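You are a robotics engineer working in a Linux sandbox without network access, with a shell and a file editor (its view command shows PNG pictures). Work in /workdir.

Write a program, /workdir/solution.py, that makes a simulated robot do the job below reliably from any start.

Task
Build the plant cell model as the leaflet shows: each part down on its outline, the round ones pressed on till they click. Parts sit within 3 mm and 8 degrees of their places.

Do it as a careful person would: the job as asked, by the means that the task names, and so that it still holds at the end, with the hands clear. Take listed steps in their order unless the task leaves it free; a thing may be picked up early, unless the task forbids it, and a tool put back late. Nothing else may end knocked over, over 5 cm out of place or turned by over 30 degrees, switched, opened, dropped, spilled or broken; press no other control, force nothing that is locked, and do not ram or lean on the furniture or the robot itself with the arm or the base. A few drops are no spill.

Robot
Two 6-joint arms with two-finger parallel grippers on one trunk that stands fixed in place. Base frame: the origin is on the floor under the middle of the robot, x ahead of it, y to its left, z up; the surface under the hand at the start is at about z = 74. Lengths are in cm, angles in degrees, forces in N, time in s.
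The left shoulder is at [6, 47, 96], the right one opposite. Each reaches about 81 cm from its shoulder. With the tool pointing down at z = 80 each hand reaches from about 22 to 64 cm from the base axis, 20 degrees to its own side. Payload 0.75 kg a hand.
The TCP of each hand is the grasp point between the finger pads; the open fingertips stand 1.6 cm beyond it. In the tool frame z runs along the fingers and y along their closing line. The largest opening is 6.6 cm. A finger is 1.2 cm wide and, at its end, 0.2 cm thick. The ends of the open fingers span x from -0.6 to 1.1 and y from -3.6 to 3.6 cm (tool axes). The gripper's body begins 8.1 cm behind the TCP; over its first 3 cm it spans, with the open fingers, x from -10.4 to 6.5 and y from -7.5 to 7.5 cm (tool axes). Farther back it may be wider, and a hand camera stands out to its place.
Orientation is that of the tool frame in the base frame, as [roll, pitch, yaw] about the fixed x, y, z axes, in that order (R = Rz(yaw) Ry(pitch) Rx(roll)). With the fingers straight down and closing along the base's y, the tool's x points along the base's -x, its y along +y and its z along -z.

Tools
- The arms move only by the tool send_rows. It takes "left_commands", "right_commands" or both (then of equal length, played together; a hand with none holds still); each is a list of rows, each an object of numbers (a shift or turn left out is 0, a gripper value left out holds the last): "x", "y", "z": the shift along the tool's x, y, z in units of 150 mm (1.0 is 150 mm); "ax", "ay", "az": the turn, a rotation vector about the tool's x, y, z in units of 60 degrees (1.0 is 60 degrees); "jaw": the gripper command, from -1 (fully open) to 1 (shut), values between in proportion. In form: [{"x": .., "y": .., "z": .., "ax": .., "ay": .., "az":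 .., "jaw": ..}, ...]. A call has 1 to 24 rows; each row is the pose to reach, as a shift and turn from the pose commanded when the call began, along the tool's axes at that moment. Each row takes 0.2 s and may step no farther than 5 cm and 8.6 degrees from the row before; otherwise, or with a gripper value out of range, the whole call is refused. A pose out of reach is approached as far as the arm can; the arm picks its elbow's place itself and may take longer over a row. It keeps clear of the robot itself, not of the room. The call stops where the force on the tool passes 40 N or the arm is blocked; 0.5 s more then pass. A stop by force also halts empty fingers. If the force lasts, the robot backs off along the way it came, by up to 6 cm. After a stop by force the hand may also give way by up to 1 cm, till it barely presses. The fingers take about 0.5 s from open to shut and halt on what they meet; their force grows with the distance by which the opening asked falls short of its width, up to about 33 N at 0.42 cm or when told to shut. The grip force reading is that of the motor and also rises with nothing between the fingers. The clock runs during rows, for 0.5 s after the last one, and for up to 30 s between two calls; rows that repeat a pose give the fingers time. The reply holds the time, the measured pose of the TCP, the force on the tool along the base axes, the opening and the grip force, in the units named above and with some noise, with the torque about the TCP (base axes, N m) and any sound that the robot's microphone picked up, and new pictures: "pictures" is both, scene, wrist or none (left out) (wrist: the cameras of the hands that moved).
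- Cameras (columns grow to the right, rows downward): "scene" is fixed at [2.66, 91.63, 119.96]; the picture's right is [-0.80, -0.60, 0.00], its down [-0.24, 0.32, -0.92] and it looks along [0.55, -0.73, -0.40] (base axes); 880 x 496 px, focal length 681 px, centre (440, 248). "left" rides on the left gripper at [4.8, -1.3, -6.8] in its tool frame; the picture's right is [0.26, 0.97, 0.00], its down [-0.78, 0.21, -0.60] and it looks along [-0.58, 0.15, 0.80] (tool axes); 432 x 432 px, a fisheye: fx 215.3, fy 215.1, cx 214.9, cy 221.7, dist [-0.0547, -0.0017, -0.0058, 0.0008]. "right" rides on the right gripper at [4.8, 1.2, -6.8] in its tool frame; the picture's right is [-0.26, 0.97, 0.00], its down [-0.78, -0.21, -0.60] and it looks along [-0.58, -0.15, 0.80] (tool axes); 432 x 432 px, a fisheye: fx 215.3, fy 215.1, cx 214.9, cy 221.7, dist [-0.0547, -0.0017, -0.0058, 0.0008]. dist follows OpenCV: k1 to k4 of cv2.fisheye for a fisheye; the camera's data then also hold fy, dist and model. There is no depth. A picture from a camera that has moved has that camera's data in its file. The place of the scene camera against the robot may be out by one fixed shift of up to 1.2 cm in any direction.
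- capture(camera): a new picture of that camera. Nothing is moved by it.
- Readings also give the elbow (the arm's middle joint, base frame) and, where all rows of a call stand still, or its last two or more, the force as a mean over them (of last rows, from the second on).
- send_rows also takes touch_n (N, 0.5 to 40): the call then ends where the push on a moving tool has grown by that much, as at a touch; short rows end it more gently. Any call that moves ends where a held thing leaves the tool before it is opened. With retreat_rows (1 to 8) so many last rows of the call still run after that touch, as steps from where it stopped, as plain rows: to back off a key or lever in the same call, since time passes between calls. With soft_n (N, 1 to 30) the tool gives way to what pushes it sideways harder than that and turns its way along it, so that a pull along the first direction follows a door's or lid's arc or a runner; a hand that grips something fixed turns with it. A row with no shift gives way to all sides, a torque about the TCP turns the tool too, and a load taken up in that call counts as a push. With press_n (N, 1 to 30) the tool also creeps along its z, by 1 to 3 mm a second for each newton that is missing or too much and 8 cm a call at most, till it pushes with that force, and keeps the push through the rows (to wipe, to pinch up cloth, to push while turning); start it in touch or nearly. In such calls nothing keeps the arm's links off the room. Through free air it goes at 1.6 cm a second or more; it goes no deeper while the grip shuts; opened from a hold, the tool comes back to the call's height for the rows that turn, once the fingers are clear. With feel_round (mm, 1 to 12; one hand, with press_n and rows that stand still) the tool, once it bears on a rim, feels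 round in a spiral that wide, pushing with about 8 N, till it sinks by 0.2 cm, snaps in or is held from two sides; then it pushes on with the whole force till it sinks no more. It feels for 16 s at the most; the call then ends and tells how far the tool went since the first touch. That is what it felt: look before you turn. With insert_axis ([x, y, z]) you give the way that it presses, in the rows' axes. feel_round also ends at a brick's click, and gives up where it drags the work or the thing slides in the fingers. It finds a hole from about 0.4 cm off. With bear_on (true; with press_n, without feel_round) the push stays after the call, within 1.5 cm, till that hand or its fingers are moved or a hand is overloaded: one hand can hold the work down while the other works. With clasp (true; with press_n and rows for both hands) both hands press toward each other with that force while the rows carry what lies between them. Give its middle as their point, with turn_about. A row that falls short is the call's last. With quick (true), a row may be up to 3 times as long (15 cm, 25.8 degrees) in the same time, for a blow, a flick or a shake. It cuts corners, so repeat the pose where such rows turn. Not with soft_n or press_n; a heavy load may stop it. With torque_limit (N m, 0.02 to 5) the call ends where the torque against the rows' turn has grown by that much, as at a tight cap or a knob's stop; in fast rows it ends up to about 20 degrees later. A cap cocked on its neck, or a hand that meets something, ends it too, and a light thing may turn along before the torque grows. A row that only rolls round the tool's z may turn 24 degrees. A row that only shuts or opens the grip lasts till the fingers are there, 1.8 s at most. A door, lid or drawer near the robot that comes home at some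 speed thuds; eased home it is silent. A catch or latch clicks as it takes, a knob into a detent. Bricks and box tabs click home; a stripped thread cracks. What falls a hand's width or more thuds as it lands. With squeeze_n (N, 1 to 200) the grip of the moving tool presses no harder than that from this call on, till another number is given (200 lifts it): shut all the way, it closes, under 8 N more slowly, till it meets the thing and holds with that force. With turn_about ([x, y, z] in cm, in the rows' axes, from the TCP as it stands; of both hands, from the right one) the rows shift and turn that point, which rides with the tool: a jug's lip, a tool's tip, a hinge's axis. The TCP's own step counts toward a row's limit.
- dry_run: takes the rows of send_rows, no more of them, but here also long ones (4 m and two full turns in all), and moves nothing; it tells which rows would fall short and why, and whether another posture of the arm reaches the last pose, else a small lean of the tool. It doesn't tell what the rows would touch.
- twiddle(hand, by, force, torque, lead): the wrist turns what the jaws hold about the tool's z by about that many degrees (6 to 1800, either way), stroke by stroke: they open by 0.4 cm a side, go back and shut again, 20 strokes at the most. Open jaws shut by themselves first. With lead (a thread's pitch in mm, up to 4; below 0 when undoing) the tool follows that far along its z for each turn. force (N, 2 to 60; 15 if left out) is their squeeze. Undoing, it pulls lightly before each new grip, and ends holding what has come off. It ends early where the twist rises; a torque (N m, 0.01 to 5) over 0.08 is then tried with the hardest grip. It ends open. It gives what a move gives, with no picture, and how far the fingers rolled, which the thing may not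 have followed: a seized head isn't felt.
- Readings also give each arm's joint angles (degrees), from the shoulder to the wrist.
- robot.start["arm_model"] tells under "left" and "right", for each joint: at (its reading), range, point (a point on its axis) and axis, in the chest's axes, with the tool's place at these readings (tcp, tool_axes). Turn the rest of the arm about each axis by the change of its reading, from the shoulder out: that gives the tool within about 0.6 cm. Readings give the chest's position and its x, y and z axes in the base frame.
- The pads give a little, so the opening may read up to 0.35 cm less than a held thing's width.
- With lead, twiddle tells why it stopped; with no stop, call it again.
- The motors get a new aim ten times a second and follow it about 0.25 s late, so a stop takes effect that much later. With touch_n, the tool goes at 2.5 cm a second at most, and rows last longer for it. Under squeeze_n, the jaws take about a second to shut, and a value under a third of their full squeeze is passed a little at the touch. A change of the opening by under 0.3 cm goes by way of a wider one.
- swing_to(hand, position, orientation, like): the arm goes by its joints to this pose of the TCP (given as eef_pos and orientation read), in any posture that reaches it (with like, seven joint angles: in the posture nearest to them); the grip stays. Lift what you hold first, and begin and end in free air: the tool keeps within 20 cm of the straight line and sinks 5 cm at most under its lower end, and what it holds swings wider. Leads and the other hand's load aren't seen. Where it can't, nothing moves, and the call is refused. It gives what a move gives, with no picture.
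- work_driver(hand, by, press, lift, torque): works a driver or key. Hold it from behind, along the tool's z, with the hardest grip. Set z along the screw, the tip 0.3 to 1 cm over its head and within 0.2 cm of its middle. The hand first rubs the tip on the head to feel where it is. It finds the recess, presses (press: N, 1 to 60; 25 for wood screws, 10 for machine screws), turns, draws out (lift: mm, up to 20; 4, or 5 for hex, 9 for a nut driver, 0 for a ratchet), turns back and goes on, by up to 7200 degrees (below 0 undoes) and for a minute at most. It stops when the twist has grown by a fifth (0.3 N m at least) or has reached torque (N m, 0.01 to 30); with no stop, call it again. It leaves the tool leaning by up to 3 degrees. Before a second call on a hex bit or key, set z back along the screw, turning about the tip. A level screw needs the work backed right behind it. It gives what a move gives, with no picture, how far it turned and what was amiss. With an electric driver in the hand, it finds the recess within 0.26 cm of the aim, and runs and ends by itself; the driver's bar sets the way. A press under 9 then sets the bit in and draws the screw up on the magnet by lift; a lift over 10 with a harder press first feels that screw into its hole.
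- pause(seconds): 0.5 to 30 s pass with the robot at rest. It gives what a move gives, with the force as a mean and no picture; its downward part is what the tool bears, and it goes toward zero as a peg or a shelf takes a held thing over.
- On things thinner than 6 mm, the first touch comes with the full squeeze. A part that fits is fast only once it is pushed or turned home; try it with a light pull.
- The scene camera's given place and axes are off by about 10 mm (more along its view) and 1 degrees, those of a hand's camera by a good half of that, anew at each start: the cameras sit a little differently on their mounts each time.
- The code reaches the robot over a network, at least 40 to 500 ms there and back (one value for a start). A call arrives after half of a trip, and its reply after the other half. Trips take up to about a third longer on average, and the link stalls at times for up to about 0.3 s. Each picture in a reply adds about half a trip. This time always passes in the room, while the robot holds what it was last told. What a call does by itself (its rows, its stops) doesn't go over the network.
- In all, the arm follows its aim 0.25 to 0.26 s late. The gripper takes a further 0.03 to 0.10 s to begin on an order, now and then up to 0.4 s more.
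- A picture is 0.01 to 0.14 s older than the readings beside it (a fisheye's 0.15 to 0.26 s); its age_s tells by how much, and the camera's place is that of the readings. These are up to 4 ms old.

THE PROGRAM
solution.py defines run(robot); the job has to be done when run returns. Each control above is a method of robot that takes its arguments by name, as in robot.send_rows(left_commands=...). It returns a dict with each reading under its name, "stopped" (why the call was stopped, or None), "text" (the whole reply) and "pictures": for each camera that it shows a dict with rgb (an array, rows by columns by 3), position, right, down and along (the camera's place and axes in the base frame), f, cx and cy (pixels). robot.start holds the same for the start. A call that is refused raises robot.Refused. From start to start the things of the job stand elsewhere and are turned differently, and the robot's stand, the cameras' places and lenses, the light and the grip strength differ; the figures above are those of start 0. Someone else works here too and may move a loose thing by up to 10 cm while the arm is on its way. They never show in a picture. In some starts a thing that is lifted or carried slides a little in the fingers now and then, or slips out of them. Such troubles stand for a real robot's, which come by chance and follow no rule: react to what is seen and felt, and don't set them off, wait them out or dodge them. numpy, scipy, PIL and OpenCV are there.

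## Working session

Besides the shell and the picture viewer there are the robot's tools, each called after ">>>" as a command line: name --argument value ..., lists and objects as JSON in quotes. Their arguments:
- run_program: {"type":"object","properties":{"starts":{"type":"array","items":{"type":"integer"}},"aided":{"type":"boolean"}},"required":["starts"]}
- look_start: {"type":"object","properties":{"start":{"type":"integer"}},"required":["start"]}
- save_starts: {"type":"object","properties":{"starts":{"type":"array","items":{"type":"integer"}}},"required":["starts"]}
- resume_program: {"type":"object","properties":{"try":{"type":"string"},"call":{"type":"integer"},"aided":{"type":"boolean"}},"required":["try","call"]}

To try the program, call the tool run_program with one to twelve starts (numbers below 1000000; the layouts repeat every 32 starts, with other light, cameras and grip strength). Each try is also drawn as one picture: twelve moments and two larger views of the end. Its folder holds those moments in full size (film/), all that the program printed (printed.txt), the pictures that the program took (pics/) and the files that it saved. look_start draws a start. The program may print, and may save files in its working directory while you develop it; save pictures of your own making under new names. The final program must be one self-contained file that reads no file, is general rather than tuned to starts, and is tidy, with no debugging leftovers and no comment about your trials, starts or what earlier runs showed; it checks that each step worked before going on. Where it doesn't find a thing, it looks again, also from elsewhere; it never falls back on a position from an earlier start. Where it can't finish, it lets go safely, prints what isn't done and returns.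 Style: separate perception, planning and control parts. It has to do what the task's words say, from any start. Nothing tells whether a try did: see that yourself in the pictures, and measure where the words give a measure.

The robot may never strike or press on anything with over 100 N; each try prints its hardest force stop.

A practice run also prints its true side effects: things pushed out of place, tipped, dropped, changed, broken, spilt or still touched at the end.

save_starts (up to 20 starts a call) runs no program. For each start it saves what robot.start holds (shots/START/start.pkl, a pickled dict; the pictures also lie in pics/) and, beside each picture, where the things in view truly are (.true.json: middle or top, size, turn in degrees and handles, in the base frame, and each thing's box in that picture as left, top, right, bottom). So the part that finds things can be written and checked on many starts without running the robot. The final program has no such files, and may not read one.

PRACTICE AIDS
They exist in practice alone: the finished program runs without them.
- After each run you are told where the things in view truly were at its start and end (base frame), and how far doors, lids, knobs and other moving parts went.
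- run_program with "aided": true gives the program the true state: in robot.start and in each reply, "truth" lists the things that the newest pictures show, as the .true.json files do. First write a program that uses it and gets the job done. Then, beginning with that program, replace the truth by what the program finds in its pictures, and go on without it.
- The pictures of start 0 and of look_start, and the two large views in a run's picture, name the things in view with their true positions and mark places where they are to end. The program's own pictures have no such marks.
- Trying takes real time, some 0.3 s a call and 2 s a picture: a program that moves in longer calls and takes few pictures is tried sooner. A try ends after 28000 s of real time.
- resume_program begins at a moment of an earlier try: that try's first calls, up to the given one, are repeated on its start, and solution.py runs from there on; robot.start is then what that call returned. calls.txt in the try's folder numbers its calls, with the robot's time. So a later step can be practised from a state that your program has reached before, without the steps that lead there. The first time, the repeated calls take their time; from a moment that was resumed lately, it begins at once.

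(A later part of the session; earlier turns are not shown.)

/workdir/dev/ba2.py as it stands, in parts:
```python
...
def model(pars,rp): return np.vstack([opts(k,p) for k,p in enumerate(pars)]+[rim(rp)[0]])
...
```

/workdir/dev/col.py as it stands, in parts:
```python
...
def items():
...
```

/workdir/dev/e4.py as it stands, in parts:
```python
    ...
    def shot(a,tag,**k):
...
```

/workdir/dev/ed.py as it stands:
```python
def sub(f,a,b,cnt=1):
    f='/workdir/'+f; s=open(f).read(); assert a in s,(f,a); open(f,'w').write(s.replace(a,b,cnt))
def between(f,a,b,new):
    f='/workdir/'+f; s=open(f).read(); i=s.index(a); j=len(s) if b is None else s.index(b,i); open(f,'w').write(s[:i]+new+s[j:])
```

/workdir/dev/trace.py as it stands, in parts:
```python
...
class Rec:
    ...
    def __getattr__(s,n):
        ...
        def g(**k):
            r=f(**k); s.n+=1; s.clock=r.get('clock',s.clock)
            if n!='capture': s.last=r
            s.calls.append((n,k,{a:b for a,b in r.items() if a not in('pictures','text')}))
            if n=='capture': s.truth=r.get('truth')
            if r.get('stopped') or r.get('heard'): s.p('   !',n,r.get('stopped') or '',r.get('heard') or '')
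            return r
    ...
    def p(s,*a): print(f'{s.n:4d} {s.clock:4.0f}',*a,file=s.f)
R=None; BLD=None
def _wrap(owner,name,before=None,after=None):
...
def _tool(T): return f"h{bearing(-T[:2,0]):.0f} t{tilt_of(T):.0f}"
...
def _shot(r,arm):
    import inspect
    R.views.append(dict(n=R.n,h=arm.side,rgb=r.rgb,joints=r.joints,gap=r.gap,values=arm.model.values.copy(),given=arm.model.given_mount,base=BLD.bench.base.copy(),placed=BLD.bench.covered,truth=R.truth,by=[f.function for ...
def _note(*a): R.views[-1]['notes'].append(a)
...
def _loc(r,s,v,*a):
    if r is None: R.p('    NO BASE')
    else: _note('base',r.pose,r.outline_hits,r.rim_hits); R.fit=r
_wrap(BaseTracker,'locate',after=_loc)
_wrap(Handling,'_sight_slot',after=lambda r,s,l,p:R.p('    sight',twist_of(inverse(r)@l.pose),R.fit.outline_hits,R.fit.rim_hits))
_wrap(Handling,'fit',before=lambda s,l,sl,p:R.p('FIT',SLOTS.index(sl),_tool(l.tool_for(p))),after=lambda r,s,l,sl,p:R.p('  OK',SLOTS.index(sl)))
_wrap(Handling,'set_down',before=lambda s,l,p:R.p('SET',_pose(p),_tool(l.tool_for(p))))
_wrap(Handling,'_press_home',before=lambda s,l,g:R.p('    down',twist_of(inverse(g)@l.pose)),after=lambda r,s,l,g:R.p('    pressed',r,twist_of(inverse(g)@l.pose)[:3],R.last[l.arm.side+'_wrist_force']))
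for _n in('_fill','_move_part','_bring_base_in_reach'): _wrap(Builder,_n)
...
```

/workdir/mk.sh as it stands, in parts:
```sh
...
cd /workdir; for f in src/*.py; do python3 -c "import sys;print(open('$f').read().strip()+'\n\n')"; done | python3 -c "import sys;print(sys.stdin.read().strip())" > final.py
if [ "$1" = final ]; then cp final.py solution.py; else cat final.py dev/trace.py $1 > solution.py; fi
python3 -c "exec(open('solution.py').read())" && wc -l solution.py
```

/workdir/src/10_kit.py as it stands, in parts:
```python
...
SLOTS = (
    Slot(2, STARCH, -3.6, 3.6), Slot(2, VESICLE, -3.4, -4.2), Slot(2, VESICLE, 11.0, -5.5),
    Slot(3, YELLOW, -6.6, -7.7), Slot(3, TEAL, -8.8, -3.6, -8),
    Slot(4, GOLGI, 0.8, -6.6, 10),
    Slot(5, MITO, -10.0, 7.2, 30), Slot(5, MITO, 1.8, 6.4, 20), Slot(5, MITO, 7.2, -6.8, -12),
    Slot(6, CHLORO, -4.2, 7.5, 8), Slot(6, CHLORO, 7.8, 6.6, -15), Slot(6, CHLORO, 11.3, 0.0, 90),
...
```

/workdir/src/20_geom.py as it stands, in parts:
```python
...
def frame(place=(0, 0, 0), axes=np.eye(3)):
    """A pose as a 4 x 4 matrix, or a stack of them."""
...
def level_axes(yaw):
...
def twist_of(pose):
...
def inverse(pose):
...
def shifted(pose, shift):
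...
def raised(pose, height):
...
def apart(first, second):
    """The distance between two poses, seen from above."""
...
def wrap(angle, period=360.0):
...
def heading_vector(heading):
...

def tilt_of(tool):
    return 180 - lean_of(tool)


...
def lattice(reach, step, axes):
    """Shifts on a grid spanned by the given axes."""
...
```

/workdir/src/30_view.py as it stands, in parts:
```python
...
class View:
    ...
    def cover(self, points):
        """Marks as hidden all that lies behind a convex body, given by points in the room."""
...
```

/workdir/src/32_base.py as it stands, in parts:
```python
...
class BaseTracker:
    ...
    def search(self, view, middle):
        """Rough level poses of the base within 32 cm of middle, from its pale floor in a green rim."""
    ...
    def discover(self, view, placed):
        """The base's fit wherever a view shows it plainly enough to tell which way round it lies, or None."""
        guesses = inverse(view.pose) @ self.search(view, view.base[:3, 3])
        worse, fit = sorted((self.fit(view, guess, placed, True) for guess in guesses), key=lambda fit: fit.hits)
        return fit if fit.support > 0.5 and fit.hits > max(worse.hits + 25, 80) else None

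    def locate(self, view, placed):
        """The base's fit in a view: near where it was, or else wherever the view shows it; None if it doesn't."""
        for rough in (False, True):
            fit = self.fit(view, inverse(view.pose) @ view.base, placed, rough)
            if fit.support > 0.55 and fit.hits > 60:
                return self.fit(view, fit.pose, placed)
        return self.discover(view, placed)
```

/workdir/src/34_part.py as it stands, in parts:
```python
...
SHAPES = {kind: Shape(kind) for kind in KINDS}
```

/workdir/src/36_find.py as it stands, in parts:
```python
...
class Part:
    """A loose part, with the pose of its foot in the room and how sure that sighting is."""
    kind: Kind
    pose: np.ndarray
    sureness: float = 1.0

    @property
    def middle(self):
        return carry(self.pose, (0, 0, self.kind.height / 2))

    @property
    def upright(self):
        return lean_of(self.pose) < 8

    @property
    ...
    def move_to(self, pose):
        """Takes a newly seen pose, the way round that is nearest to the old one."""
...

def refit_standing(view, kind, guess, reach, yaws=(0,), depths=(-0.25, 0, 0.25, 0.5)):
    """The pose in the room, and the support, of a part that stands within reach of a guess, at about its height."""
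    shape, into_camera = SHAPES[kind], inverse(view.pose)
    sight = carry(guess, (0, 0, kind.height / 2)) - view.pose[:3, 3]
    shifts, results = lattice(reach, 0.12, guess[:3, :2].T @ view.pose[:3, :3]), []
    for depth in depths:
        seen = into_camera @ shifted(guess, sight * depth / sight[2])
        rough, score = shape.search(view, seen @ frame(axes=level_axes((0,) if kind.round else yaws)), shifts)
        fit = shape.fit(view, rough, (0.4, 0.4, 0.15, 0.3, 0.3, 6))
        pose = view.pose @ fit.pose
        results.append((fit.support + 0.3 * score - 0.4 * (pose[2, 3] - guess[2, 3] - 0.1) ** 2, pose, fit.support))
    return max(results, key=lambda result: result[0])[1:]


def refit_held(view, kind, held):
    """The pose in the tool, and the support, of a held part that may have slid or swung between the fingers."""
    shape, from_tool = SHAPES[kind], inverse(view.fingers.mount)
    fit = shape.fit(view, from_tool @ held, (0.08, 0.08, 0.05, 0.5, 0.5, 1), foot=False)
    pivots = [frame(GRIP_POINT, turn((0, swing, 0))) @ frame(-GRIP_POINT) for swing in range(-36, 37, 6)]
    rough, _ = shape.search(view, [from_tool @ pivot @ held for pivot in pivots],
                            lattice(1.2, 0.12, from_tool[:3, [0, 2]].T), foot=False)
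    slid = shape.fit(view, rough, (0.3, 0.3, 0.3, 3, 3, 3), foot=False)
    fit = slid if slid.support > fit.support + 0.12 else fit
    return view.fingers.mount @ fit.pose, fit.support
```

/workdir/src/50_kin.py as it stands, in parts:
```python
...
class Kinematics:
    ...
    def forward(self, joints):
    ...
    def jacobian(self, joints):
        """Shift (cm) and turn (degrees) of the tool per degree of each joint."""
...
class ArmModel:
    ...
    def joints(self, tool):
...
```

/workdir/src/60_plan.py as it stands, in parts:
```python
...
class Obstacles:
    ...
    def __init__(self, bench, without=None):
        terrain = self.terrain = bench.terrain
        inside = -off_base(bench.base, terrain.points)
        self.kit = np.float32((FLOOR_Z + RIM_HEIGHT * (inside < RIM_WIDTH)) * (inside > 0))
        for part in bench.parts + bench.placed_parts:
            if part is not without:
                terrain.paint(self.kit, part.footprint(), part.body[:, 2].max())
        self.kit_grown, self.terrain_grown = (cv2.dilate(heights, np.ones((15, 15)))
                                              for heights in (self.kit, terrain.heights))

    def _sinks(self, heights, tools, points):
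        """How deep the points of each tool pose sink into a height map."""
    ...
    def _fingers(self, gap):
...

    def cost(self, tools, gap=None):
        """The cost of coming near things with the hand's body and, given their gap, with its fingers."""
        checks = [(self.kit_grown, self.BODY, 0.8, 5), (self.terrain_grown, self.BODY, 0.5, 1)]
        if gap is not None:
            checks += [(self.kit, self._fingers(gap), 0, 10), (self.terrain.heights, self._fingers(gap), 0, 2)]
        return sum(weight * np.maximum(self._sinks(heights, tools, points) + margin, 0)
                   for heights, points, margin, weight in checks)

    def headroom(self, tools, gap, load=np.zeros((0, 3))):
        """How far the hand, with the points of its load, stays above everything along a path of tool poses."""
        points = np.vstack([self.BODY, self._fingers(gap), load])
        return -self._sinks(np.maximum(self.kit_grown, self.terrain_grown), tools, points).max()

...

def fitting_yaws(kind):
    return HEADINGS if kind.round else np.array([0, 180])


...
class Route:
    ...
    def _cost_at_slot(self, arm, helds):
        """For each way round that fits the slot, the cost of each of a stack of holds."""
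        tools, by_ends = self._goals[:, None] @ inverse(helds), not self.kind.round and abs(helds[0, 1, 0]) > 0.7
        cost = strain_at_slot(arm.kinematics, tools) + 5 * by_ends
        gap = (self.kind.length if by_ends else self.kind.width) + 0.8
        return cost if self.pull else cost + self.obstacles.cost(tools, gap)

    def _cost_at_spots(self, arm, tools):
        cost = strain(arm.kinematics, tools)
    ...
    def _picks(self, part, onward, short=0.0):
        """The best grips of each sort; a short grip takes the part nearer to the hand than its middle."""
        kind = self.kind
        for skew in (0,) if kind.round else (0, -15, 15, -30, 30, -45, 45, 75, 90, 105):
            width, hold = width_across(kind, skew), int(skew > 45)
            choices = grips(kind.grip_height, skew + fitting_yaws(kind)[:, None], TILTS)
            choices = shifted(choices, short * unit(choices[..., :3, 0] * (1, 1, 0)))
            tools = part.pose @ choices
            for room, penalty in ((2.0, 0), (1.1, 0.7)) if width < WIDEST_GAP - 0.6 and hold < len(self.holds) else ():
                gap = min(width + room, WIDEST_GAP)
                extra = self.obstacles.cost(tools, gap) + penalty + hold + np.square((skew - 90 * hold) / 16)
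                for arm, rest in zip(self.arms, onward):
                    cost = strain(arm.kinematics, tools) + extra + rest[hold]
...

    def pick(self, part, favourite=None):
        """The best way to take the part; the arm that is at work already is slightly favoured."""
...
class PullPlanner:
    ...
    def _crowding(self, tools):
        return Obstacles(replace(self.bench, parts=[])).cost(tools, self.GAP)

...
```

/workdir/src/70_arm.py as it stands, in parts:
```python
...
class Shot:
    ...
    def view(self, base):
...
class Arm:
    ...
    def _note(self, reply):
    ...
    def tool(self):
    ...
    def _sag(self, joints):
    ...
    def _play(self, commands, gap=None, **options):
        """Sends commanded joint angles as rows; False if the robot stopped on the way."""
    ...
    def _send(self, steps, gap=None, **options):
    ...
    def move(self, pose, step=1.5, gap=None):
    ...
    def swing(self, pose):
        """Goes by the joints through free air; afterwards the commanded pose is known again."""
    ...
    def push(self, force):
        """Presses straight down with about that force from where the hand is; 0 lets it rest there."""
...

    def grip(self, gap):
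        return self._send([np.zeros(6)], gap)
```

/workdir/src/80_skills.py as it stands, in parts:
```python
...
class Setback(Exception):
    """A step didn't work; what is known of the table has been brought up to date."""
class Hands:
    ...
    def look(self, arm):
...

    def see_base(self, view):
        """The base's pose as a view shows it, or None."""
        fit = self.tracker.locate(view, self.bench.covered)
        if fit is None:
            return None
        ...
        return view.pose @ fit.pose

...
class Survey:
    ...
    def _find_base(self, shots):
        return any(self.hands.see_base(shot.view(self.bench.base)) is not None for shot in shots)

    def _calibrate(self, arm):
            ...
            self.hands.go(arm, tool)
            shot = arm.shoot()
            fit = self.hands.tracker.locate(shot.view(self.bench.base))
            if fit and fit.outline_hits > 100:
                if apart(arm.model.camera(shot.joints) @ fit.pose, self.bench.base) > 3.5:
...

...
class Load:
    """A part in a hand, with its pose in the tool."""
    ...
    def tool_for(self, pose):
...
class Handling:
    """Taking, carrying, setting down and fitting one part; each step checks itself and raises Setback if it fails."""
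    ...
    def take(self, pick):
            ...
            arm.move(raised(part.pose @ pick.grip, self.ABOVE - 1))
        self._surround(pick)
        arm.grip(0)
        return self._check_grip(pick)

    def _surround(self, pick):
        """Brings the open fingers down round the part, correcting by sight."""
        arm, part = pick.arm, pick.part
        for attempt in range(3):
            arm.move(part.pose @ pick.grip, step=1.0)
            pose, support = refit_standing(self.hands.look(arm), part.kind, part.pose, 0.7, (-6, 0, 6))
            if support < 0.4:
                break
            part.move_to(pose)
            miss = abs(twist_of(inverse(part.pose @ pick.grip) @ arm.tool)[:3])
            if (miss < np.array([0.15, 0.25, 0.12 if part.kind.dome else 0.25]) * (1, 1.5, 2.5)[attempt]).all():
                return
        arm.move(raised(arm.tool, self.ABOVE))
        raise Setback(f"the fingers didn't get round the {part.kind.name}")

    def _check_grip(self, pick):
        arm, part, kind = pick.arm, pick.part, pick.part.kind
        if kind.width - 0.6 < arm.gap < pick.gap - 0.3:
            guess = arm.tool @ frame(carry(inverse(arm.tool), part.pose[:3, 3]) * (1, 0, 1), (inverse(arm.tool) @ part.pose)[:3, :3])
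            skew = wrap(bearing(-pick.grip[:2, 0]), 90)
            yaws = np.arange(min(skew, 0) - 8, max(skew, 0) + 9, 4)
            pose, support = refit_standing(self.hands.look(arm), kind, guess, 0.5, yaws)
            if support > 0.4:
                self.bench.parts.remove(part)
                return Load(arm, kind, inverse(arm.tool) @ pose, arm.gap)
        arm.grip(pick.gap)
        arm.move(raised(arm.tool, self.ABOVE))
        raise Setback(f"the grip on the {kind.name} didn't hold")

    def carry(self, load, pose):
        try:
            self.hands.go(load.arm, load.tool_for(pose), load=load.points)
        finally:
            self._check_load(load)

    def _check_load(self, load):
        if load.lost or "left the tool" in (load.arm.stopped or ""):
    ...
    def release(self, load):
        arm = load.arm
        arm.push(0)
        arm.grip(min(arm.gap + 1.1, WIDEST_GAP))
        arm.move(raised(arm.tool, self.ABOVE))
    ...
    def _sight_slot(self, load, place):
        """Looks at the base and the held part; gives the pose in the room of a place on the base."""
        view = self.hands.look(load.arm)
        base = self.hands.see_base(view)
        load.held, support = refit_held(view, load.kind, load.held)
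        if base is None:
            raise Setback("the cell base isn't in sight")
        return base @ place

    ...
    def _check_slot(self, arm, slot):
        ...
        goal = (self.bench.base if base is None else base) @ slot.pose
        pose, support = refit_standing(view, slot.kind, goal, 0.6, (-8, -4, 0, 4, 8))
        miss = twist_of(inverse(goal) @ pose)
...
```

```bash
cd /workdir/dev; python3 - <<'EOF'
from ed import *
sub('src/32_base.py','fit.support > 0.5 and fit.hits > max','fit.support > 0.55 and fit.hits > max')
sub('src/32_base.py','fit.support > 0.55 and fit.hits > 60','fit.support > 0.62 and fit.hits > 60')
between('src/36_find.py','def refit_standing','def refit_held','''def refit_standing(view, kind, guess, ground, reach, yaws=(0,)):
    """The pose in the room, and the support, of a part that stands within reach of a guess, at about a height."""
    shape, into_camera = SHAPES[kind], inverse(view.pose)
    sight = carry(guess, (0, 0, kind.height / 2)) - view.pose[:3, 3]
    shifts, results = lattice(reach, 0.12, guess[:3, :2].T @ view.pose[:3, :3]), []
    for rise in (-0.25, 0, 0.25, 0.5):
        seen = into_camera @ shifted(guess, sight * (ground + rise - guess[2, 3]) / sight[2])
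        rough, score = shape.search(view, seen @ frame(axes=level_axes((0,) if kind.round else yaws)), shifts)
        fit = shape.fit(view, rough, (0.4, 0.4, 0.15, 0.3, 0.3, 6))
        pose = view.pose @ fit.pose
        results.append((fit.support + 0.3 * score - 0.4 * (pose[2, 3] - ground - 0.1) ** 2, pose, fit.support))
    return max(results, key=lambda result: result[0])[1:]


''')
sub('src/36_find.py','''    sureness: float = 1.0
''','''    sureness: float = 1.0
    failed_headings: list = field(default_factory=list)
''')
# planning: sweep of the fingers, failed headings
f='src/60_plan.py'
sub(f,'''                                              for heights in (self.kit, terrain.heights))
''','''                                              for heights in (self.kit, terrain.heights))
        self.rims = cv2.dilate(terrain.heights, cv2.getStructuringElement(cv2.MORPH_ELLIPSE, (5, 5)))
''')
between(f,'    def cost(self','    def headroom','''    def cost(self, tools, gaps=()):
        """The cost of coming near things with the hand's body and, at the given gaps, with its fingers."""
        checks = [(self.kit_grown, self.BODY, 0.8, 5), (self.terrain_grown, self.BODY, 0.5, 1)]
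        if len(gaps):
            fingers = np.vstack([self._fingers(gap) for gap in gaps])
            checks += [(self.kit, fingers, 0.1, 10), (self.rims, fingers, 0.3, 5)]
        return sum(weight * np.maximum(self._sinks(heights, tools, points) + margin, 0)
                   for heights, points, margin, weight in checks)

''')
sub(f,'self.obstacles.cost(tools, gap)\n\n    def _cost_at_spots','self.obstacles.cost(tools, [gap])\n\n    def _cost_at_spots')
sub(f,'''                extra = self.obstacles.cost(tools, gap) + penalty + hold + np.square((skew - 90 * hold) / 16)
''','''                extra = self.obstacles.cost(tools, np.linspace(width, gap, 3)) + penalty + hold
                extra += np.square((skew - 90 * hold) / 16) + 2 * repeats(tools, part.failed_headings)
''')
sub(f,'cost(tools, self.GAP)','cost(tools, [self.GAP])')
sub(f,'''def fitting_yaws''','''def repeats(tools, headings):
    """How often the fingers have closed along about the same line before."""
    return sum(np.exp(-np.square(wrap(heading_of(tools) - heading, 180) / 25)) for heading in headings)


def fitting_yaws''')
sub('src/20_geom.py','''def tilt_of''','''def heading_of(tool):
    return np.degrees(np.arctan2(-tool[..., 0, 1], tool[..., 1, 1]))


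def tilt_of''')
f='src/70_arm.py'
sub(f,'''    def grip(self, gap):
        return self._send([np.zeros(6)], gap)''','''    def grip(self, gap, squeeze=200):
        return self._send([np.zeros(6)], gap, squeeze_n=squeeze)''')
f='src/80_skills.py'
sub(f,'''        fit = self.tracker.locate(view, self.bench.covered)
''','''        fit = (self.tracker.discover if anew else self.tracker.locate)(view, self.bench.placed)
''')
sub(f,'def see_base(self, view):','def see_base(self, view, anew=False):')
sub(f,'self.hands.see_base(shot.view(self.bench.base)) is','self.hands.see_base(shot.view(self.bench.base), anew=True) is')
sub(f,'''locate(shot.view(self.bench.base))
            if fit and fit.outline_hits > 100:''','''locate(shot.view(self.bench.base), [])
            if fit and fit.hits > 220:''')
between(f,'        self._surround(pick)\n','    def carry(self','''        try:
            self._surround(pick)
            return self._close_on(pick)
        except Setback:
            part.failed_headings.append(heading_of(arm.tool))
            arm.grip(pick.gap)
            arm.move(raised(arm.tool, self.ABOVE))
            raise

    def _surround(self, pick):
        """Brings the open fingers down round the part, correcting by sight."""
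        arm, part = pick.arm, pick.part
        ground = self.bench.ground(part.middle)
        for leniency in (1, 1.3, 1.7):
            arm.move(part.pose @ pick.grip, step=1.0)
            pose, support = refit_standing(self.hands.look(arm), part.kind, part.pose, ground, 0.7, (-6, 0, 6))
            if support < 0.5:
                break
            part.move_to(pose)
            miss = abs(twist_of(inverse(part.pose @ pick.grip) @ arm.tool)[:3])
            if (miss < leniency * np.array((0.14, 0.25, 0.13) if part.kind.round else (0.25, 0.25, 0.2))).all():
                return
        raise Setback(f"the fingers didn't get round the {part.kind.name}")

    def _close_on(self, pick):
        """Shuts the fingers gently, and firmly only once the part is seen to sit well between them."""
        arm, part, kind = pick.arm, pick.part, pick.part.kind
        arm.grip(0, squeeze=8)
        planned, skew = inverse(pick.grip), wrap(heading_of(pick.grip), 90)
        width = kind.length if abs(planned[1, 0]) > 0.7 and not kind.round else kind.width
        before = inverse(arm.tool) @ part.pose
        guess = arm.tool @ shifted(before, (0, -before[1, 3], 0))
        pose, support = refit_standing(self.hands.look(arm), kind, guess, self.bench.ground(part.middle), 0.5,
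                                       np.arange(min(skew, 0) - 8, max(skew, 0) + 9, 4))
        held = inverse(arm.tool) @ pose
        along, across, depth = abs(held - planned)[:3, 3]
        if support > 0.5:
            part.move_to(pose)
            if along < (0.35 if kind.round else 0.8) and across < 0.2 and depth < 0.45 and abs(arm.gap - width) < 0.3:
                arm.grip(0)
                if -0.4 < arm.gap - width < 0.15:
                    self.bench.parts.remove(part)
                    return Load(arm, kind, held, arm.gap)
        raise Setback(f"the grip on the {kind.name} didn't hold")

''')
sub(f,'''        base = self.hands.see_base(view)
        load.held, support = refit_held(view, load.kind, load.held)
''','''        load.held, support = refit_held(view, load.kind, load.held)
        view.cover(carry(load.pose, SHAPES[load.kind].cloud))
        base = self.hands.see_base(view)
''')
sub(f,'''        arm.push(0)
        arm.grip(min(arm.gap + 1.1''','''        arm.grip(min(arm.gap + 1.1''')
sub(f,'refit_standing(view, slot.kind, goal, 0.6,','refit_standing(view, slot.kind, goal, goal[2, 3], 0.6,')
f='dev/trace.py'
sub(f,'placed=BLD.bench.covered','placed=[SLOTS.index(x) for x in BLD.bench.placed]')
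sub(f,"_note('base',r.pose,r.outline_hits,r.rim_hits)","_note('base',r.pose,r.hits,r.support)")
sub(f,"R.fit.outline_hits,R.fit.rim_hits","R.fit.hits,f'{R.fit.support:.2f}'")
sub(f,"_wrap(Handling,'_press_home'","if hasattr(Handling,'_press_home'): _wrap(Handling,'_press_home'")
sub(f,"{a:b for a,b in r.items() if a not in('pictures','text')}","{a:b for a,b in r.items() if a not in('pictures','truth') and (a!='text' or 'press_n' in k)}")
EOF
cat > x1.py <<'EOF'
# experiment: tolerance and searches
import random
rng=random.Random(5)
def _wiggle(arm,centre,r0,r1,force):
    cmds=[]; last=arm.joints
    for k in range(1,11):
        a=k*45 if k<9 else 360; r=r0+(r1-r0)*min(k/4,1) if k<9 else r1*(10-k)/2
        q=arm.model.joints(shifted(centre,r*heading_vector(a)))
        sag,fr=arm._sag(q); tq=-force*np.degrees(arm.kinematics.jacobian(q)[2])/100
        cmds.append(q-sag+tq/arm.STIFFNESS+fr*np.clip((q-last)/0.04,-1,1)*(1,.5,.5,1,1,1)+fr*np.sign(tq)*(0,.5,.5,0,0,0)); last=q
    return arm._play(cmds)
def fit(self,load,slot,pose):
    arm,place=load.arm,inverse(self.bench.base)@pose
    R.p('FIT',SLOTS.index(slot),_tool(load.tool_for(pose)))
    self.carry(load,raised(pose,3.2)); goal=self._sight_slot(load,place); arm.sounds.clear()
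    rel=lambda:twist_of(inverse(goal)@load.pose)[:3]
    F=lambda:R.last[arm.side+'_wrist_force']
    for attempt in range(4):
        mode=(SLOTS.index(slot)+R.start_par)%2
        off=heading_vector(rng.uniform(0,360))*(0.3 if attempt==0 else 0)
        for _ in range(2):
            arm.move(load.tool_for(shifted(raised(goal,self.HOVER),off)),step=0.8); goal=self._sight_slot(load,place)
            if apart(load.pose,shifted(goal,off))<0.12: break
        arm.move(load.tool_for(shifted(raised(goal,0.35),off)),step=0.3); R.p('    down',rel(),F())
        arm.push(3); R.p('    push',rel(),F())
        if rel()[2]>0.4:
            if mode:
                t0=R.clock
                arm._send([np.zeros(6)],press_n=10,feel_round=5,insert_axis=(arm.read_pose[:3,:3].T@(0,0,-1)).tolist())
                R.p('    FEEL',rel(),F(),R.clock-t0,[l for l in R.last['text'].split('\n') if 'fe' in l or 'touch' in l or 'press' in l][:3])
                arm.aim=arm.kinematics.forward(arm.joints-arm._sag(arm.joints)[0]); arm.aim_known=False
            else:
                centre=arm.tool
                for r0,r1 in((0,.15),(.1,.28),(.2,.4)):
                    _wiggle(arm,centre,r0,r1,3); R.p('    WIGGLE',r1,rel(),F())
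                    if rel()[2]<0.4: break
        if rel()[2]<0.4 and slot.kind.round:
            for f in(6,12,18):
                if arm.sounds[-1:]!=['snap']: arm.push(f); R.p('    press',f,rel(),F())
        goal=self._sight_slot(load,place)
        if rel()[2]<0.3 and (arm.sounds[-1:]==['snap'] or not slot.kind.round): break
        if not arm.aim_known:
            arm.move(raised(arm.tool,3)); arm.swing(raised(arm.tool,1)); goal=self._sight_slot(load,place)
    self.release(load); self._check_slot(arm,slot); R.p('  OK')
Handling.fit=fit
_r2=run
def run(robot):
    Rec.start_par=int(robot.start['left_eef_pos'][0]*100)%2
    _r2(robot)
EOF
cd ..; ./mk.sh dev/x1.py
```

```text
2123 solution.py
```

>>> run_program --starts '[2,4,12,6]' --aided true

```text
start 2: the program ran to its end; ended at 1236 s after 639 calls; force stops 2, the hardest at 50 N; side effects: none; picture: runs/009_start2/film.png
truly, at the start (base frame, cm): cell base middle [47.6, 2.6, 75.3], turned -176.0 degrees; blue vacuole middle [55.4, -31.5, 75.9], turned -9.0 degrees; green chloroplast middle [38.9, -40.1, 74.9], turned -137.0 degrees; green chloroplast middle [35.2, 21.7, 74.9], turned 142.0 degrees; green chloroplast middle [35.1, -13.9, 74.9], turned 156.0 degrees; orange mitochondrion middle [56.6, 43.9, 74.9], turned 6.0 degrees; orange mitochondrion middle [47.8, -42.7, 74.9], turned -64.0 degrees; orange mitochondrion middle [68.4, 37.4, 74.9], turned -102.0 degrees; pink golgi body middle [47.6, -13.2, 74.9], turned 17.0 degrees; teal reticulum middle [52.4, 36.4, 75.5], turned 57.0 degrees; yellow reticulum middle [37.1, 40.0, 74.9], turned -130.0 degrees; purple nucleus middle [55.3, 26.4, 76.0], turned -105.0 degrees; red vesicle middle [54.4, 18.5,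 74.9], turned 18.0 degrees; red vesicle middle [33.9, -20.0, 74.9], turned -175.0 degrees; white starch grain middle [37.0, -34.4, 75.0], turned 109.0 degrees; black nucleolus middle [43.7, 35.0, 75.4], turned -88.0 degrees
truly, at the end (base frame, cm): cell base middle [38.6, 2.4, 75.3], turned -174.0 degrees; blue vacuole middle [35.4, 1.9, 77.3], turned 6.0 degrees; green chloroplast middle [31.5, -5.1, 76.9], turned -9.0 degrees; green chloroplast middle [27.4, 1.1, 76.9], turned 96.0 degrees; green chloroplast middle [43.6, -4.6, 76.9], turned 14.0 degrees; orange mitochondrion middle [31.2, 9.5, 77.2], turned -7.0 degrees; orange mitochondrion middle [49.3, -3.7, 76.9], turned 37.0 degrees; orange mitochondrion middle [37.5, -4.2, 76.9], turned -153.0 degrees; pink golgi body middle [37.1, 8.9, 76.9], turned 16.0 degrees; teal reticulum middle [47.0, 6.9, 76.9], turned -1.0 degrees; yellow reticulum middle [44.3, 10.8, 76.9], turned -174.0 degrees; purple nucleus middle [47.3, 1.5, 77.5], turned -140.0 degrees; red vesicle middle [43.1, 4.5, 76.8], turned -74.0 degrees; red vesicle middle [27.0, 6.6, 76.9], turned -128.0 degrees; white starch grain middle [42.6, -0.8, 77.0], turned -156.0 degrees; black nucleolus middle [47.3, 1.5, 79.1], turned 144.0 degrees

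start 4: the program ran to its end; ended at 636 s after 310 calls; force stops 0; side effects: none; picture: runs/009_start4/film.png
truly, at the start (base frame, cm): cell base middle [51.0, -7.0, 75.3], turned -90.0 degrees; blue vacuole middle [61.0, -39.8, 75.9], turned -88.0 degrees; green chloroplast middle [31.4, -37.8, 74.9], turned -11.0 degrees; green chloroplast middle [51.9, 25.9, 75.5], turned 119.0 degrees; green chloroplast middle [35.0, -18.5, 74.9], turned -126.0 degrees; orange mitochondrion middle [33.6, 18.8, 74.9], turned -99.0 degrees; orange mitochondrion middle [29.5, -30.6, 74.9], turned -99.0 degrees; orange mitochondrion middle [44.6, 14.6, 75.5], turned 132.0 degrees; pink golgi body middle [40.7, -50.7, 74.9], turned 15.0 degrees; teal reticulum middle [43.3, 27.1, 75.5], turned -88.0 degrees; yellow reticulum middle [29.9, 11.5, 74.9], turned 53.0 degrees; purple nucleus middle [60.4, 24.7, 76.0], turned 126.0 degrees; red vesicle middle [48.2, 31.6, 75.5], turned -170.0 degrees; red vesicle middle [65.5, -22.0, 74.9], turned 92.0 degrees; white starch grain middle [52.4, -27.6, 75.6], turned -48.0 degrees; black nucleolus middle [47.1, 24.2, 75.4], turned 152.0 degrees
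truly, at the end (base frame, cm): cell base middle [35.0, -7.6, 75.3], turned -91.0 degrees; blue vacuole middle [61.0, -39.8, 75.9], turned -88.0 degrees; green chloroplast middle [31.4, -37.8, 74.9], turned -11.0 degrees; green chloroplast middle [51.9, 25.9, 75.5], turned 119.0 degrees; green chloroplast middle [36.5, -27.7, 74.9], turned -134.0 degrees; orange mitochondrion middle [33.6, 18.8, 74.9], turned -99.0 degrees; orange mitochondrion middle [29.5, -30.6, 74.9], turned -99.0 degrees; orange mitochondrion middle [44.6, 14.6, 75.5], turned 132.0 degrees; pink golgi body middle [40.7, -50.7, 74.9], turned 15.0 degrees; teal reticulum middle [43.3, 27.1, 75.5], turned -88.0 degrees; yellow reticulum middle [29.9, 11.5, 74.9], turned 53.0 degrees; purple nucleus middle [60.4, 24.7, 76.0], turned 126.0 degrees; red vesicle middle [30.9, -4.1, 76.9], turned 103.0 degrees; red vesicle middle [29.2, -4.3, 76.8], turned -80.0 degrees; white starch grain middle [38.7, -4.0, 77.0], turned -81.0 degrees; black nucleolus middle [47.1, 24.2, 75.4], turned 152.0 degrees
Not done: no vesicle was found

start 12: the program ran to its end; ended at 621 s after 325 calls; force stops 0; side effects: none; picture: runs/009_start12/film.png
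truly, at the start (base frame, cm): cell base middle [52.5, 3.4, 75.3], turned -92.0 degrees; blue vacuole middle [55.9, -40.7, 75.3], turned -2.0 degrees; green chloroplast middle [29.9, -32.0, 74.9], turned 31.0 degrees; green chloroplast middle [30.2, 13.1, 74.9], turned 131.0 degrees; green chloroplast middle [57.3, -25.1, 75.5], turned 78.0 degrees; orange mitochondrion middle [28.2, 25.0, 74.9], turned -167.0 degrees; orange mitochondrion middle [44.1, -40.4, 74.9], turned -156.0 degrees; orange mitochondrion middle [54.9, 40.1, 75.5], turned 50.0 degrees; pink golgi body middle [55.1, -33.9, 75.5], turned 4.0 degrees; teal reticulum middle [57.1, 30.2, 75.5], turned 119.0 degrees; yellow reticulum middle [42.1, 26.7, 75.5], turned 83.0 degrees; purple nucleus middle [67.0, 32.4, 75.4], turned -168.0 degrees; red vesicle middle [34.3, 35.6, 74.9], turned 71.0 degrees; red vesicle middle [60.0, -17.3, 75.5], turned 173.0 degrees; white starch grain middle [31.0, 4.7, 75.0], turned -31.0 degrees; black nucleolus middle [47.3, 33.5, 75.4], turned 50.0 degrees
truly, at the end (base frame, cm): cell base middle [45.2, 4.4, 75.3], turned -92.0 degrees; blue vacuole middle [55.9, -40.7, 75.3], turned -2.0 degrees; green chloroplast middle [29.9, -32.0, 74.9], turned 31.0 degrees; green chloroplast middle [30.2, 13.1, 74.9], turned 131.0 degrees; orange mitochondrion middle [28.2, 25.0, 74.9], turned -167.0 degrees; orange mitochondrion middle [44.1, -40.4, 74.9], turned -156.0 degrees; orange mitochondrion middle [54.9, 40.1, 75.5], turned 50.0 degrees; pink golgi body middle [55.1, -33.9, 75.5], turned 4.0 degrees; teal reticulum middle [57.1, 30.2, 75.5], turned 119.0 degrees; yellow reticulum middle [42.1, 26.7, 75.5], turned 83.0 degrees; purple nucleus middle [67.0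, 32.4, 75.4], turned -168.0 degrees; red vesicle middle [41.1, 7.9, 76.9], turned -177.0 degrees; red vesicle middle [60.0, -17.3, 75.5], turned 173.0 degrees; white starch grain middle [48.9, 7.9, 77.0], turned -19.0 degrees; black nucleolus middle [47.3, 33.5, 75.4], turned 50.0 degrees; parts board middle [52.0, 32.5, 74.5], turned -90.0 degrees
Not done: the vesicle doesn't sit on its outline

start 6: the program ran to its end; ended at 892 s after 543 calls; force stops 0; side effects: none; picture: runs/009_start6/film.png
truly, at the start (base frame, cm): cell base middle [51.8, -18.3, 75.3], turned 87.0 degrees; blue vacuole middle [57.0, -51.5, 75.9], turned -5.0 degrees; green chloroplast middle [35.6, -33.4, 74.9], turned -153.0 degrees; green chloroplast middle [28.1, 12.3, 74.9], turned 47.0 degrees; green chloroplast middle [59.5, -42.0, 75.5], turned 5.0 degrees; orange mitochondrion middle [37.4, 26.7, 74.9], turned 57.0 degrees; orange mitochondrion middle [36.6, -23.4, 74.9], turned -77.0 degrees; orange mitochondrion middle [32.6, -8.2, 74.9], turned -56.0 degrees; pink golgi body middle [24.6, -37.4, 74.9], turned 88.0 degrees; teal reticulum middle [62.1, 15.2, 75.5], turned -80.0 degrees; yellow reticulum middle [34.7, 4.7, 74.9], turned -160.0 degrees; purple nucleus middle [68.7, 10.6, 75.4], turned -161.0 degrees; red vesicle middle [46.1, 31.4, 74.9], turned -112.0 degrees; red vesicle middle [51.5, -61.7, 74.9], turned -4.0 degrees; white starch grain middle [44.3, -47.8, 75.6], turned 106.0 degrees; black nucleolus middle [56.4, 8.4, 75.4], turned -30.0 degrees
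truly, at the end (base frame, cm): cell base middle [36.4, -19.9, 75.3], turned 86.0 degrees; blue vacuole middle [57.0, -51.5, 75.9], turned -5.0 degrees; green chloroplast middle [35.7, -39.9, 74.9], turned -166.0 degrees; green chloroplast middle [28.1, 12.3, 74.9], turned 47.0 degrees; green chloroplast middle [59.5, -42.0, 75.5], turned 5.0 degrees; orange mitochondrion middle [37.4, 26.7, 74.9], turned 57.0 degrees; orange mitochondrion middle [45.8, -39.9, 75.5], turned -166.0 degrees; orange mitochondrion middle [25.8, 2.2, 74.9], turned 14.0 degrees; pink golgi body middle [24.6, -37.4, 74.9], turned 88.0 degrees; teal reticulum middle [39.4, -29.0, 76.9], turned -102.0 degrees; yellow reticulum middle [43.6, -27.1, 76.9], turned 86.0 degrees; purple nucleus middle [68.7, 10.6, 75.4], turned -161.0 degrees; red vesicle middle [42.6, -9.3, 76.9], turned 40.0 degrees; red vesicle middle [40.3, -23.6, 77.0], turned -5.0 degrees; white starch grain middle [32.6, -23.3, 77.0], turned -167.0 degrees; black nucleolus middle [56.4, 8.4, 75.4], turned -30.0 degrees
Not done: the fingers didn't get round the golgi body
```

```bash
cd /workdir; for s in 2 ; do echo == $s; grep -v "inhand\|stand _surr\|stand _clos\|held \[" runs/009_start$s/log.txt | tail -n +12 | grep -B1 -A2 "FEEL\|WIGGLE\|SETBACK\|!" | grep -v "^--" | cut -c1-330 | head -120; done
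```

```text
== 2
  71  184     push [-0.17  0.2   0.37] [1.3, 0.5, 4.5]
  72  186    ! send_rows  snap
  72  186     press 6 [-0.17  0.14  0.24] [12.8, 16.5, 10.5]
  73  186     sight [-0.09  0.12  0.21 -0.31 -0.22  0.07] 309 0.94
  94  224     press 12 [-0.06  0.95  0.07] [5.6, -2.8, 34.7]
  95  226    ! send_rows stopped in row 2 (left hand): the force on the tool passed its limit at 50 N (the readings are from after the stop); the commanded pose is now the measured one 
  95  226     press 18 [-0.04  0.89  0.31] [-13.8, 17.9, 1.1]
  96  226     sight [-0.07  0.97  0.34 -3.19  8.67  1.36] 352 0.88
 105  239     push [-0.28  0.11  0.78] [-1.3, 3.3, 7.6]
 106  241     WIGGLE 0.15 [-0.28  0.08  1.03] [-14.7, 22.2, 2.4]
 107  244     WIGGLE 0.28 [-0.21  0.09  0.73] [16.2, -19.3, 6.6]
 108  247     WIGGLE 0.4 [-0.23  0.08  0.77] [16.5, -19.4, 5.5]
 109  247     sight [ 0.09  0.28  1.33  4.88 -5.31  0.23] 324 0.90
 111  249     sight [ 0.21  0.32  1.26  0.69 -0.41  0.09] 317 0.91
 115  255     push [0.19 0.38 1.21] [8.9, -12.2, 12.0]
 116  258     WIGGLE 0.15 [0.17 0.41 1.23] [15.0, -15.6, 6.4]
 117  261     WIGGLE 0.28 [0.19 0.42 1.23] [15.8, -17.7, 5.2]
 118  264     WIGGLE 0.4 [0.19 0.42 1.23] [16.1, -16.7, 6.4]
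 119  264     sight [ 0.22  0.35  1.21  1.   -0.19  0.58] 316 0.91
 121  266     sight [ 0.2   0.33  1.26  0.89 -0.48  0.15] 318 0.91
 123  268     sight [ 0.19  0.37  1.36  0.9  -0.55  0.55] 313 0.89
 124  270    ! send_rows stopped in row 7 (left hand): the force on the tool passed its limit at 40 N (the readings are from after the stop); the commanded pose is now the measured one 
 124  270     down [0.23 0.32 1.21] [9.9, -11.6, 5.8]
 125  272     push [0.25 0.37 1.21] [13.3, -17.9, 6.3]
 126  274     WIGGLE 0.15 [0.11 0.29 1.67] [12.4, -14.3, 1.7]
 127  277     WIGGLE 0.28 [0.06 0.09 1.73] [17.4, -20.8, 1.7]
 128  280     WIGGLE 0.4 [ 0.12 -0.07  1.74] [18.4, -20.2, -0.6]
 129  280     sight [-0.   -0.05  1.75  0.21  0.01  0.28] 328 0.92
 132  283     sight [-0.22 -0.24  6.34 -8.23 11.52  0.09] 447 0.92
 154  320     push [ 0.22 -0.29  0.71] [-0.1, -0.5, 9.4]
 155  335    ! send_rows stopped in row 1 (right hand): it sank and bears again, or is held from two sides; the commanded pose is now the measured one snap
 155  335     FEEL [-0.26 -0.2  -0.17] [-2.4, -5.3, 0.0] 14.599999999999966 ['the right tool went since the first touch: [-0.34, -0.35, -0.88]']
 156  335     sight [-0.49 -0.07  0.34  0.58  6.06 -0.27] 190 0.98
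 157  337    ! send_rows  pop
 159  338     sight [-0.16 -0.14  3.02  2.07 -8.08 -1.22] 254 0.93
 161  341     sight [-0.05 -0.    1.4  -0.02  0.04  0.05] 244 0.98
 163  345     push [-0.1   0.01  0.49] [3.5, 8.0, 10.9]
 164  348    ! send_rows stopped in row 1 (right hand): it sank and bears again, or is held from two sides; the commanded pose is now the measured one snap
 164  348     FEEL [-0.27  0.    0.4 ] [-6.4, -15.1, -3.3] 2.6999999999999886 ['the right tool went since the first touch: [-0.04, -0.1, -0.1]']
 165  348     sight [-0.17 -0.01  0.29  0.05 -0.03  0.03] 209 0.97
 168  352     stand _check_sl [ 0.28  0.28  0.68 -0.39] 0.80 (27.5,7.2,76.59 y-176 l0) TRUE [27.6, 7.3] z76.0 y-129 l0 slot[-0.04 -0.08] 46
 168  352 SETBACK _move_part the vesicle doesn't sit on its outline
 168  352 TAKE vesicle right (27.5,7.2,76.59 y-176 l0) h64 t10 skew 0 gap 3.6 cost 0.3
 179  368 FIT 2 h64 t10
 180  371    ! send_rows  pop
 181  371     sight [-0.04 -0.03  2.97 -0.04 -0.06  0.04] 276 0.92
 183  373     sight [ 0.32 -0.12  1.03 -0.12 -0.11 -0.03] 213 0.95
 185  377     push [ 0.15 -0.09  0.76] [6.5, 18.3, 12.4]
 186  383    ! send_rows stopped in row 1 (right hand): it sank and bears again, or is held from two sides; the commanded pose is now the measured one snap
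 186  383     FEEL [0.09 0.13 0.1 ] [-2.2, -5.4, -0.7] 5.800000000000011 ['the right tool went since the first touch: [0.09, -0.26, -0.65]']
 187  383     sight [ 0.03 -0.    0.08 -7.24  2.44  0.37] 203 0.96
 190  387     stand _check_sl [-0.03 -0.04 -0.06  0.43] 0.72 (27.8,7.5,75.85 y-175 l0) TRUE [27.6, 7.2] z76.0 y-129 l0 slot[-0.04 -0.08] 46
 208  420     push [ 0.45 -0.06  0.6 ] [11.6, -9.9, 11.5]
 209  423     WIGGLE 0.15 [ 0.47 -0.02  0.57] [11.9, -11.1, 6.0]
 210  426     WIGGLE 0.28 [ 0.56 -0.02  0.46] [13.7, -11.6, 5.7]
 211  428     WIGGLE 0.4 [ 0.51 -0.01  0.39] [14.1, -12.3, 4.9]
 212  428     sight [  0.87   0.03  -0.24  -0.07 -16.97  -1.91] 223 0.74
 215  432     stand _check_sl [-0.55 -0.03  0.11 -2.62] 0.91 (45.7,11.2,76.13 y-178 l0) TRUE [45.5, 10.9] z76.0 y-176 l13 slot[-0.6 -0. ] -1
 215  432 SETBACK _move_part the yellow reticulum doesn't sit on its outline
 215  432 TAKE yellow reticulum left (45.7,11.2,76.13 y-178 l0) h2 t0 skew 0 gap 3.9 cost 0.0
 223  443 SETBACK take the fingers didn't get round the yellow reticulum
 223  443 TAKE yellow reticulum left (46.3,11.3,75.81 y176 l0) h-4 t0 skew 0 gap 3.9 cost 2.0
 234  457 SETBACK take the fingers didn't get round the yellow reticulum
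 234  457 TAKE yellow reticulum left (45.8,11.2,75.93 y-179 l0) h16 t0 skew 15 gap 4.3 cost 3.4
 240  466 SETBACK take the fingers didn't get round the yellow reticulum
 240  466 TAKE yellow reticulum left (45.6,11.2,76.23 y-179 l0) h-14 t0 skew -15 gap 4.3 cost 4.4
 247  477 FIT 3 h-0 t0
 255  488     push [-0.01  0.33  0.57] [3.8, -6.2, 10.7]
 256  491     WIGGLE 0.15 [-0.08  0.35  0.6 ] [8.1, -8.3, 7.9]
 257  494     WIGGLE 0.28 [-0.22  0.38  0.59] [10.9, -9.4, 6.6]
 258  496     WIGGLE 0.4 [-0.22  0.39  0.59] [11.9, -11.9, 4.0]
 259  496     sight [-0.25  0.39  0.6   0.77  0.06 -0.69] 209 0.66
 261  499     sight [-0.03 -0.25  0.75 -0.53 -0.35 -0.03] 211 0.70
 265  505     push [-0.19 -0.04  0.59] [0.2, -1.5, 9.8]
 266  508     WIGGLE 0.15 [-0.14 -0.04  0.51] [5.3, -6.0, 1.9]
 267  511     WIGGLE 0.28 [-0.01 -0.05 -0.08] [9.4, -11.7, 1.5]
 268  511     sight [-0.03 -0.05 -0.09  0.17 -0.67 -0.14] 176 0.65
 271  514     stand _check_sl [ 0.03 -0.01 -0.04 -0.42] 0.83 (45.1,11.1,76.01 y-176 l0) TRUE [44.9, 10.9] z76.0 y-175 l0 slot[0.01 0.05] 0
 288  542     push [0.5  0.25 0.7 ] [4.4, -4.4, 10.5]
 289  558     FEEL [0.71 0.06 0.42] [-11.8, 7.3, 12.7] 16.899999999999977 ['the left tool went since the first touch: [0.18, -0.18, -0.31]']
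 290  558     sight [ 0.45 -0.02  0.54 -2.58 10.51 -0.25] 261 0.77
 293  562     sight [ 0.14  1.05  1.26  0.13 13.24  0.44] 290 0.86
 297  568     push [ 0.16 -0.13  0.74] [1.5, 0.3, 8.4]
 298  574    ! send_rows stopped in row 1 (left hand): it sank and bears again, or is held from two sides; the commanded pose is now the measured one 
 298  574     FEEL [-0.09 -0.06 -0.01] [4.3, -5.7, 3.3] 6.5 ['the left tool went since the first touch: [-0.22, 0.08, -0.74]']
 299  574     sight [-0.07 -0.04  0.02 -0.51  0.57  1.19] 218 0.69
 302  578     stand _check_sl [ 0.02  0.01 -0.02  0.36] 0.83 (47.6,7.5,76.01 y178 l0) TRUE [47.4, 7.2] z76.0 y-2 l0 slot[ 0.05 -0.05] 1
 322  613     push [0.14 0.32 0.62] [-7.6, -20.3, 9.4]
 323  616     WIGGLE 0.15 [-0.08  0.    0.07] [-0.4, -2.2, 0.5]
 324  616     sight [-0.1  -0.01  0.05 -0.04  1.04 -0.15] 227 0.87
 327  620     stand _check_sl [ 0.04  0.02  0.   -0.02] 0.99 (37.6,9.5,75.86 y-165 l0) TRUE [37.5, 9.3] z76.0 y15 l0 slot[ 0.13 -0.01] 0
 360  682     push [-0.29 -0.18  0.58] [3.3, -3.9, 8.7]
 361  685     WIGGLE 0.15 [-0.2  -0.17  0.58] [7.9, -10.1, 4.6]
 362  687     WIGGLE 0.28 [-0.21 -0.28  0.58] [8.4, -11.8, 5.9]
 363  690     WIGGLE 0.4 [-0.24 -0.31  0.58] [10.4, -16.3, 2.8]
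 364  690     sight [-0.23 -0.3   0.59 -0.72 -0.06 -0.05] 250 0.90
 366  692     sight [ 0.2  -0.03  0.98 -0.02 -0.08  0.08] 261 0.92
 374  702 TAKE mitochondrion left (56.2,44.2,74.27 y18 l0) h18 t10 skew 0 gap 3.7 cost 5.4
 383  723 SETBACK take the grip on the mitochondrion didn't hold
 383  723 TAKE mitochondrion left (56.6,44.4,73.93 y2 l0) h92 t25 skew -90 gap 4.4 cost 8.0
 385  729 SETBACK take the mitochondrion isn't where it was
 385  729 TAKE mitochondrion left (56.8,44.4,74.59 y29 l0) h-136 t20 skew 15 gap 4.0 cost 4.5
 388  740 SETBACK take the mitochondrion isn't where it was
 388  740 TAKE mitochondrion left (56.6,44.4,73.42 y-0 l0) h-90 t20 skew 90 gap 5.3 cost 9.4
 398  756 SET (56.0,40.0,74.60 y15 l0) h-76 t20
 417  790     push [0.1  0.18 0.75] [5.7, -9.1, 12.0]
 418  807     FEEL [0.49 0.02 0.38] [-7.9, 5.5, 11.9] 16.899999999999977 ['the left tool went since the first touch: [0.35, -0.2, -0.37]']
 419  807     sight [  0.83  -0.03   0.17  -0.55 -24.55  -1.73] 254 0.76
 422  810     stand _check_sl [ 0.14  0.03 -0.11  5.42] 0.57 (31.2,9.0,75.92 y178 l0) TRUE [31.5, 10.1] z76.0 y-22 l29 slot[-0.36 -1.13] -15
 440  846     push [0.33 0.22 0.71] [7.7, 9.6, 11.3]
 441  849     WIGGLE 0.15 [0.21 0.11 0.7 ] [-1.2, -1.8, 0.7]
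 442  852     WIGGLE 0.28 [0.01 0.02 0.03] [9.8, 12.6, 1.1]
 443  852     sight [-0.02 -0.01  0.01  0.25  0.5  -0.11] 233 0.76
 446  855     stand _check_sl [-0.04  0.01 -0.04  0.78] 0.85 (44.1,-4.0,75.97 y-166 l0) TRUE [43.9, -4.3] z76.0 y14 l0 slot[-0.06  0.  ] 1
 462  885     push [-0.43  0.27  0.67] [6.9, 11.5, 13.8]
 463  902     FEEL [-0.58  0.2   0.42] [9.7, 15.8, 12.3] 16.90000000000009 ['the right tool went since the first touch: [0.12, 0.0, -0.23]']
 464  902     sight [ -0.1   -0.02   0.32  -1.78 -16.27   3.53] 199 0.84
 467  905     sight [  0.54   0.95   1.37   1.93 -17.74   2.88] 194 0.84
 473  914     push [-0.07  0.1   0.58] [4.2, 8.6, 9.1]
 474  924    ! send_rows stopped in row 1 (right hand): it sank and bears again, or is held from two sides; the commanded pose is now the measured one 
```

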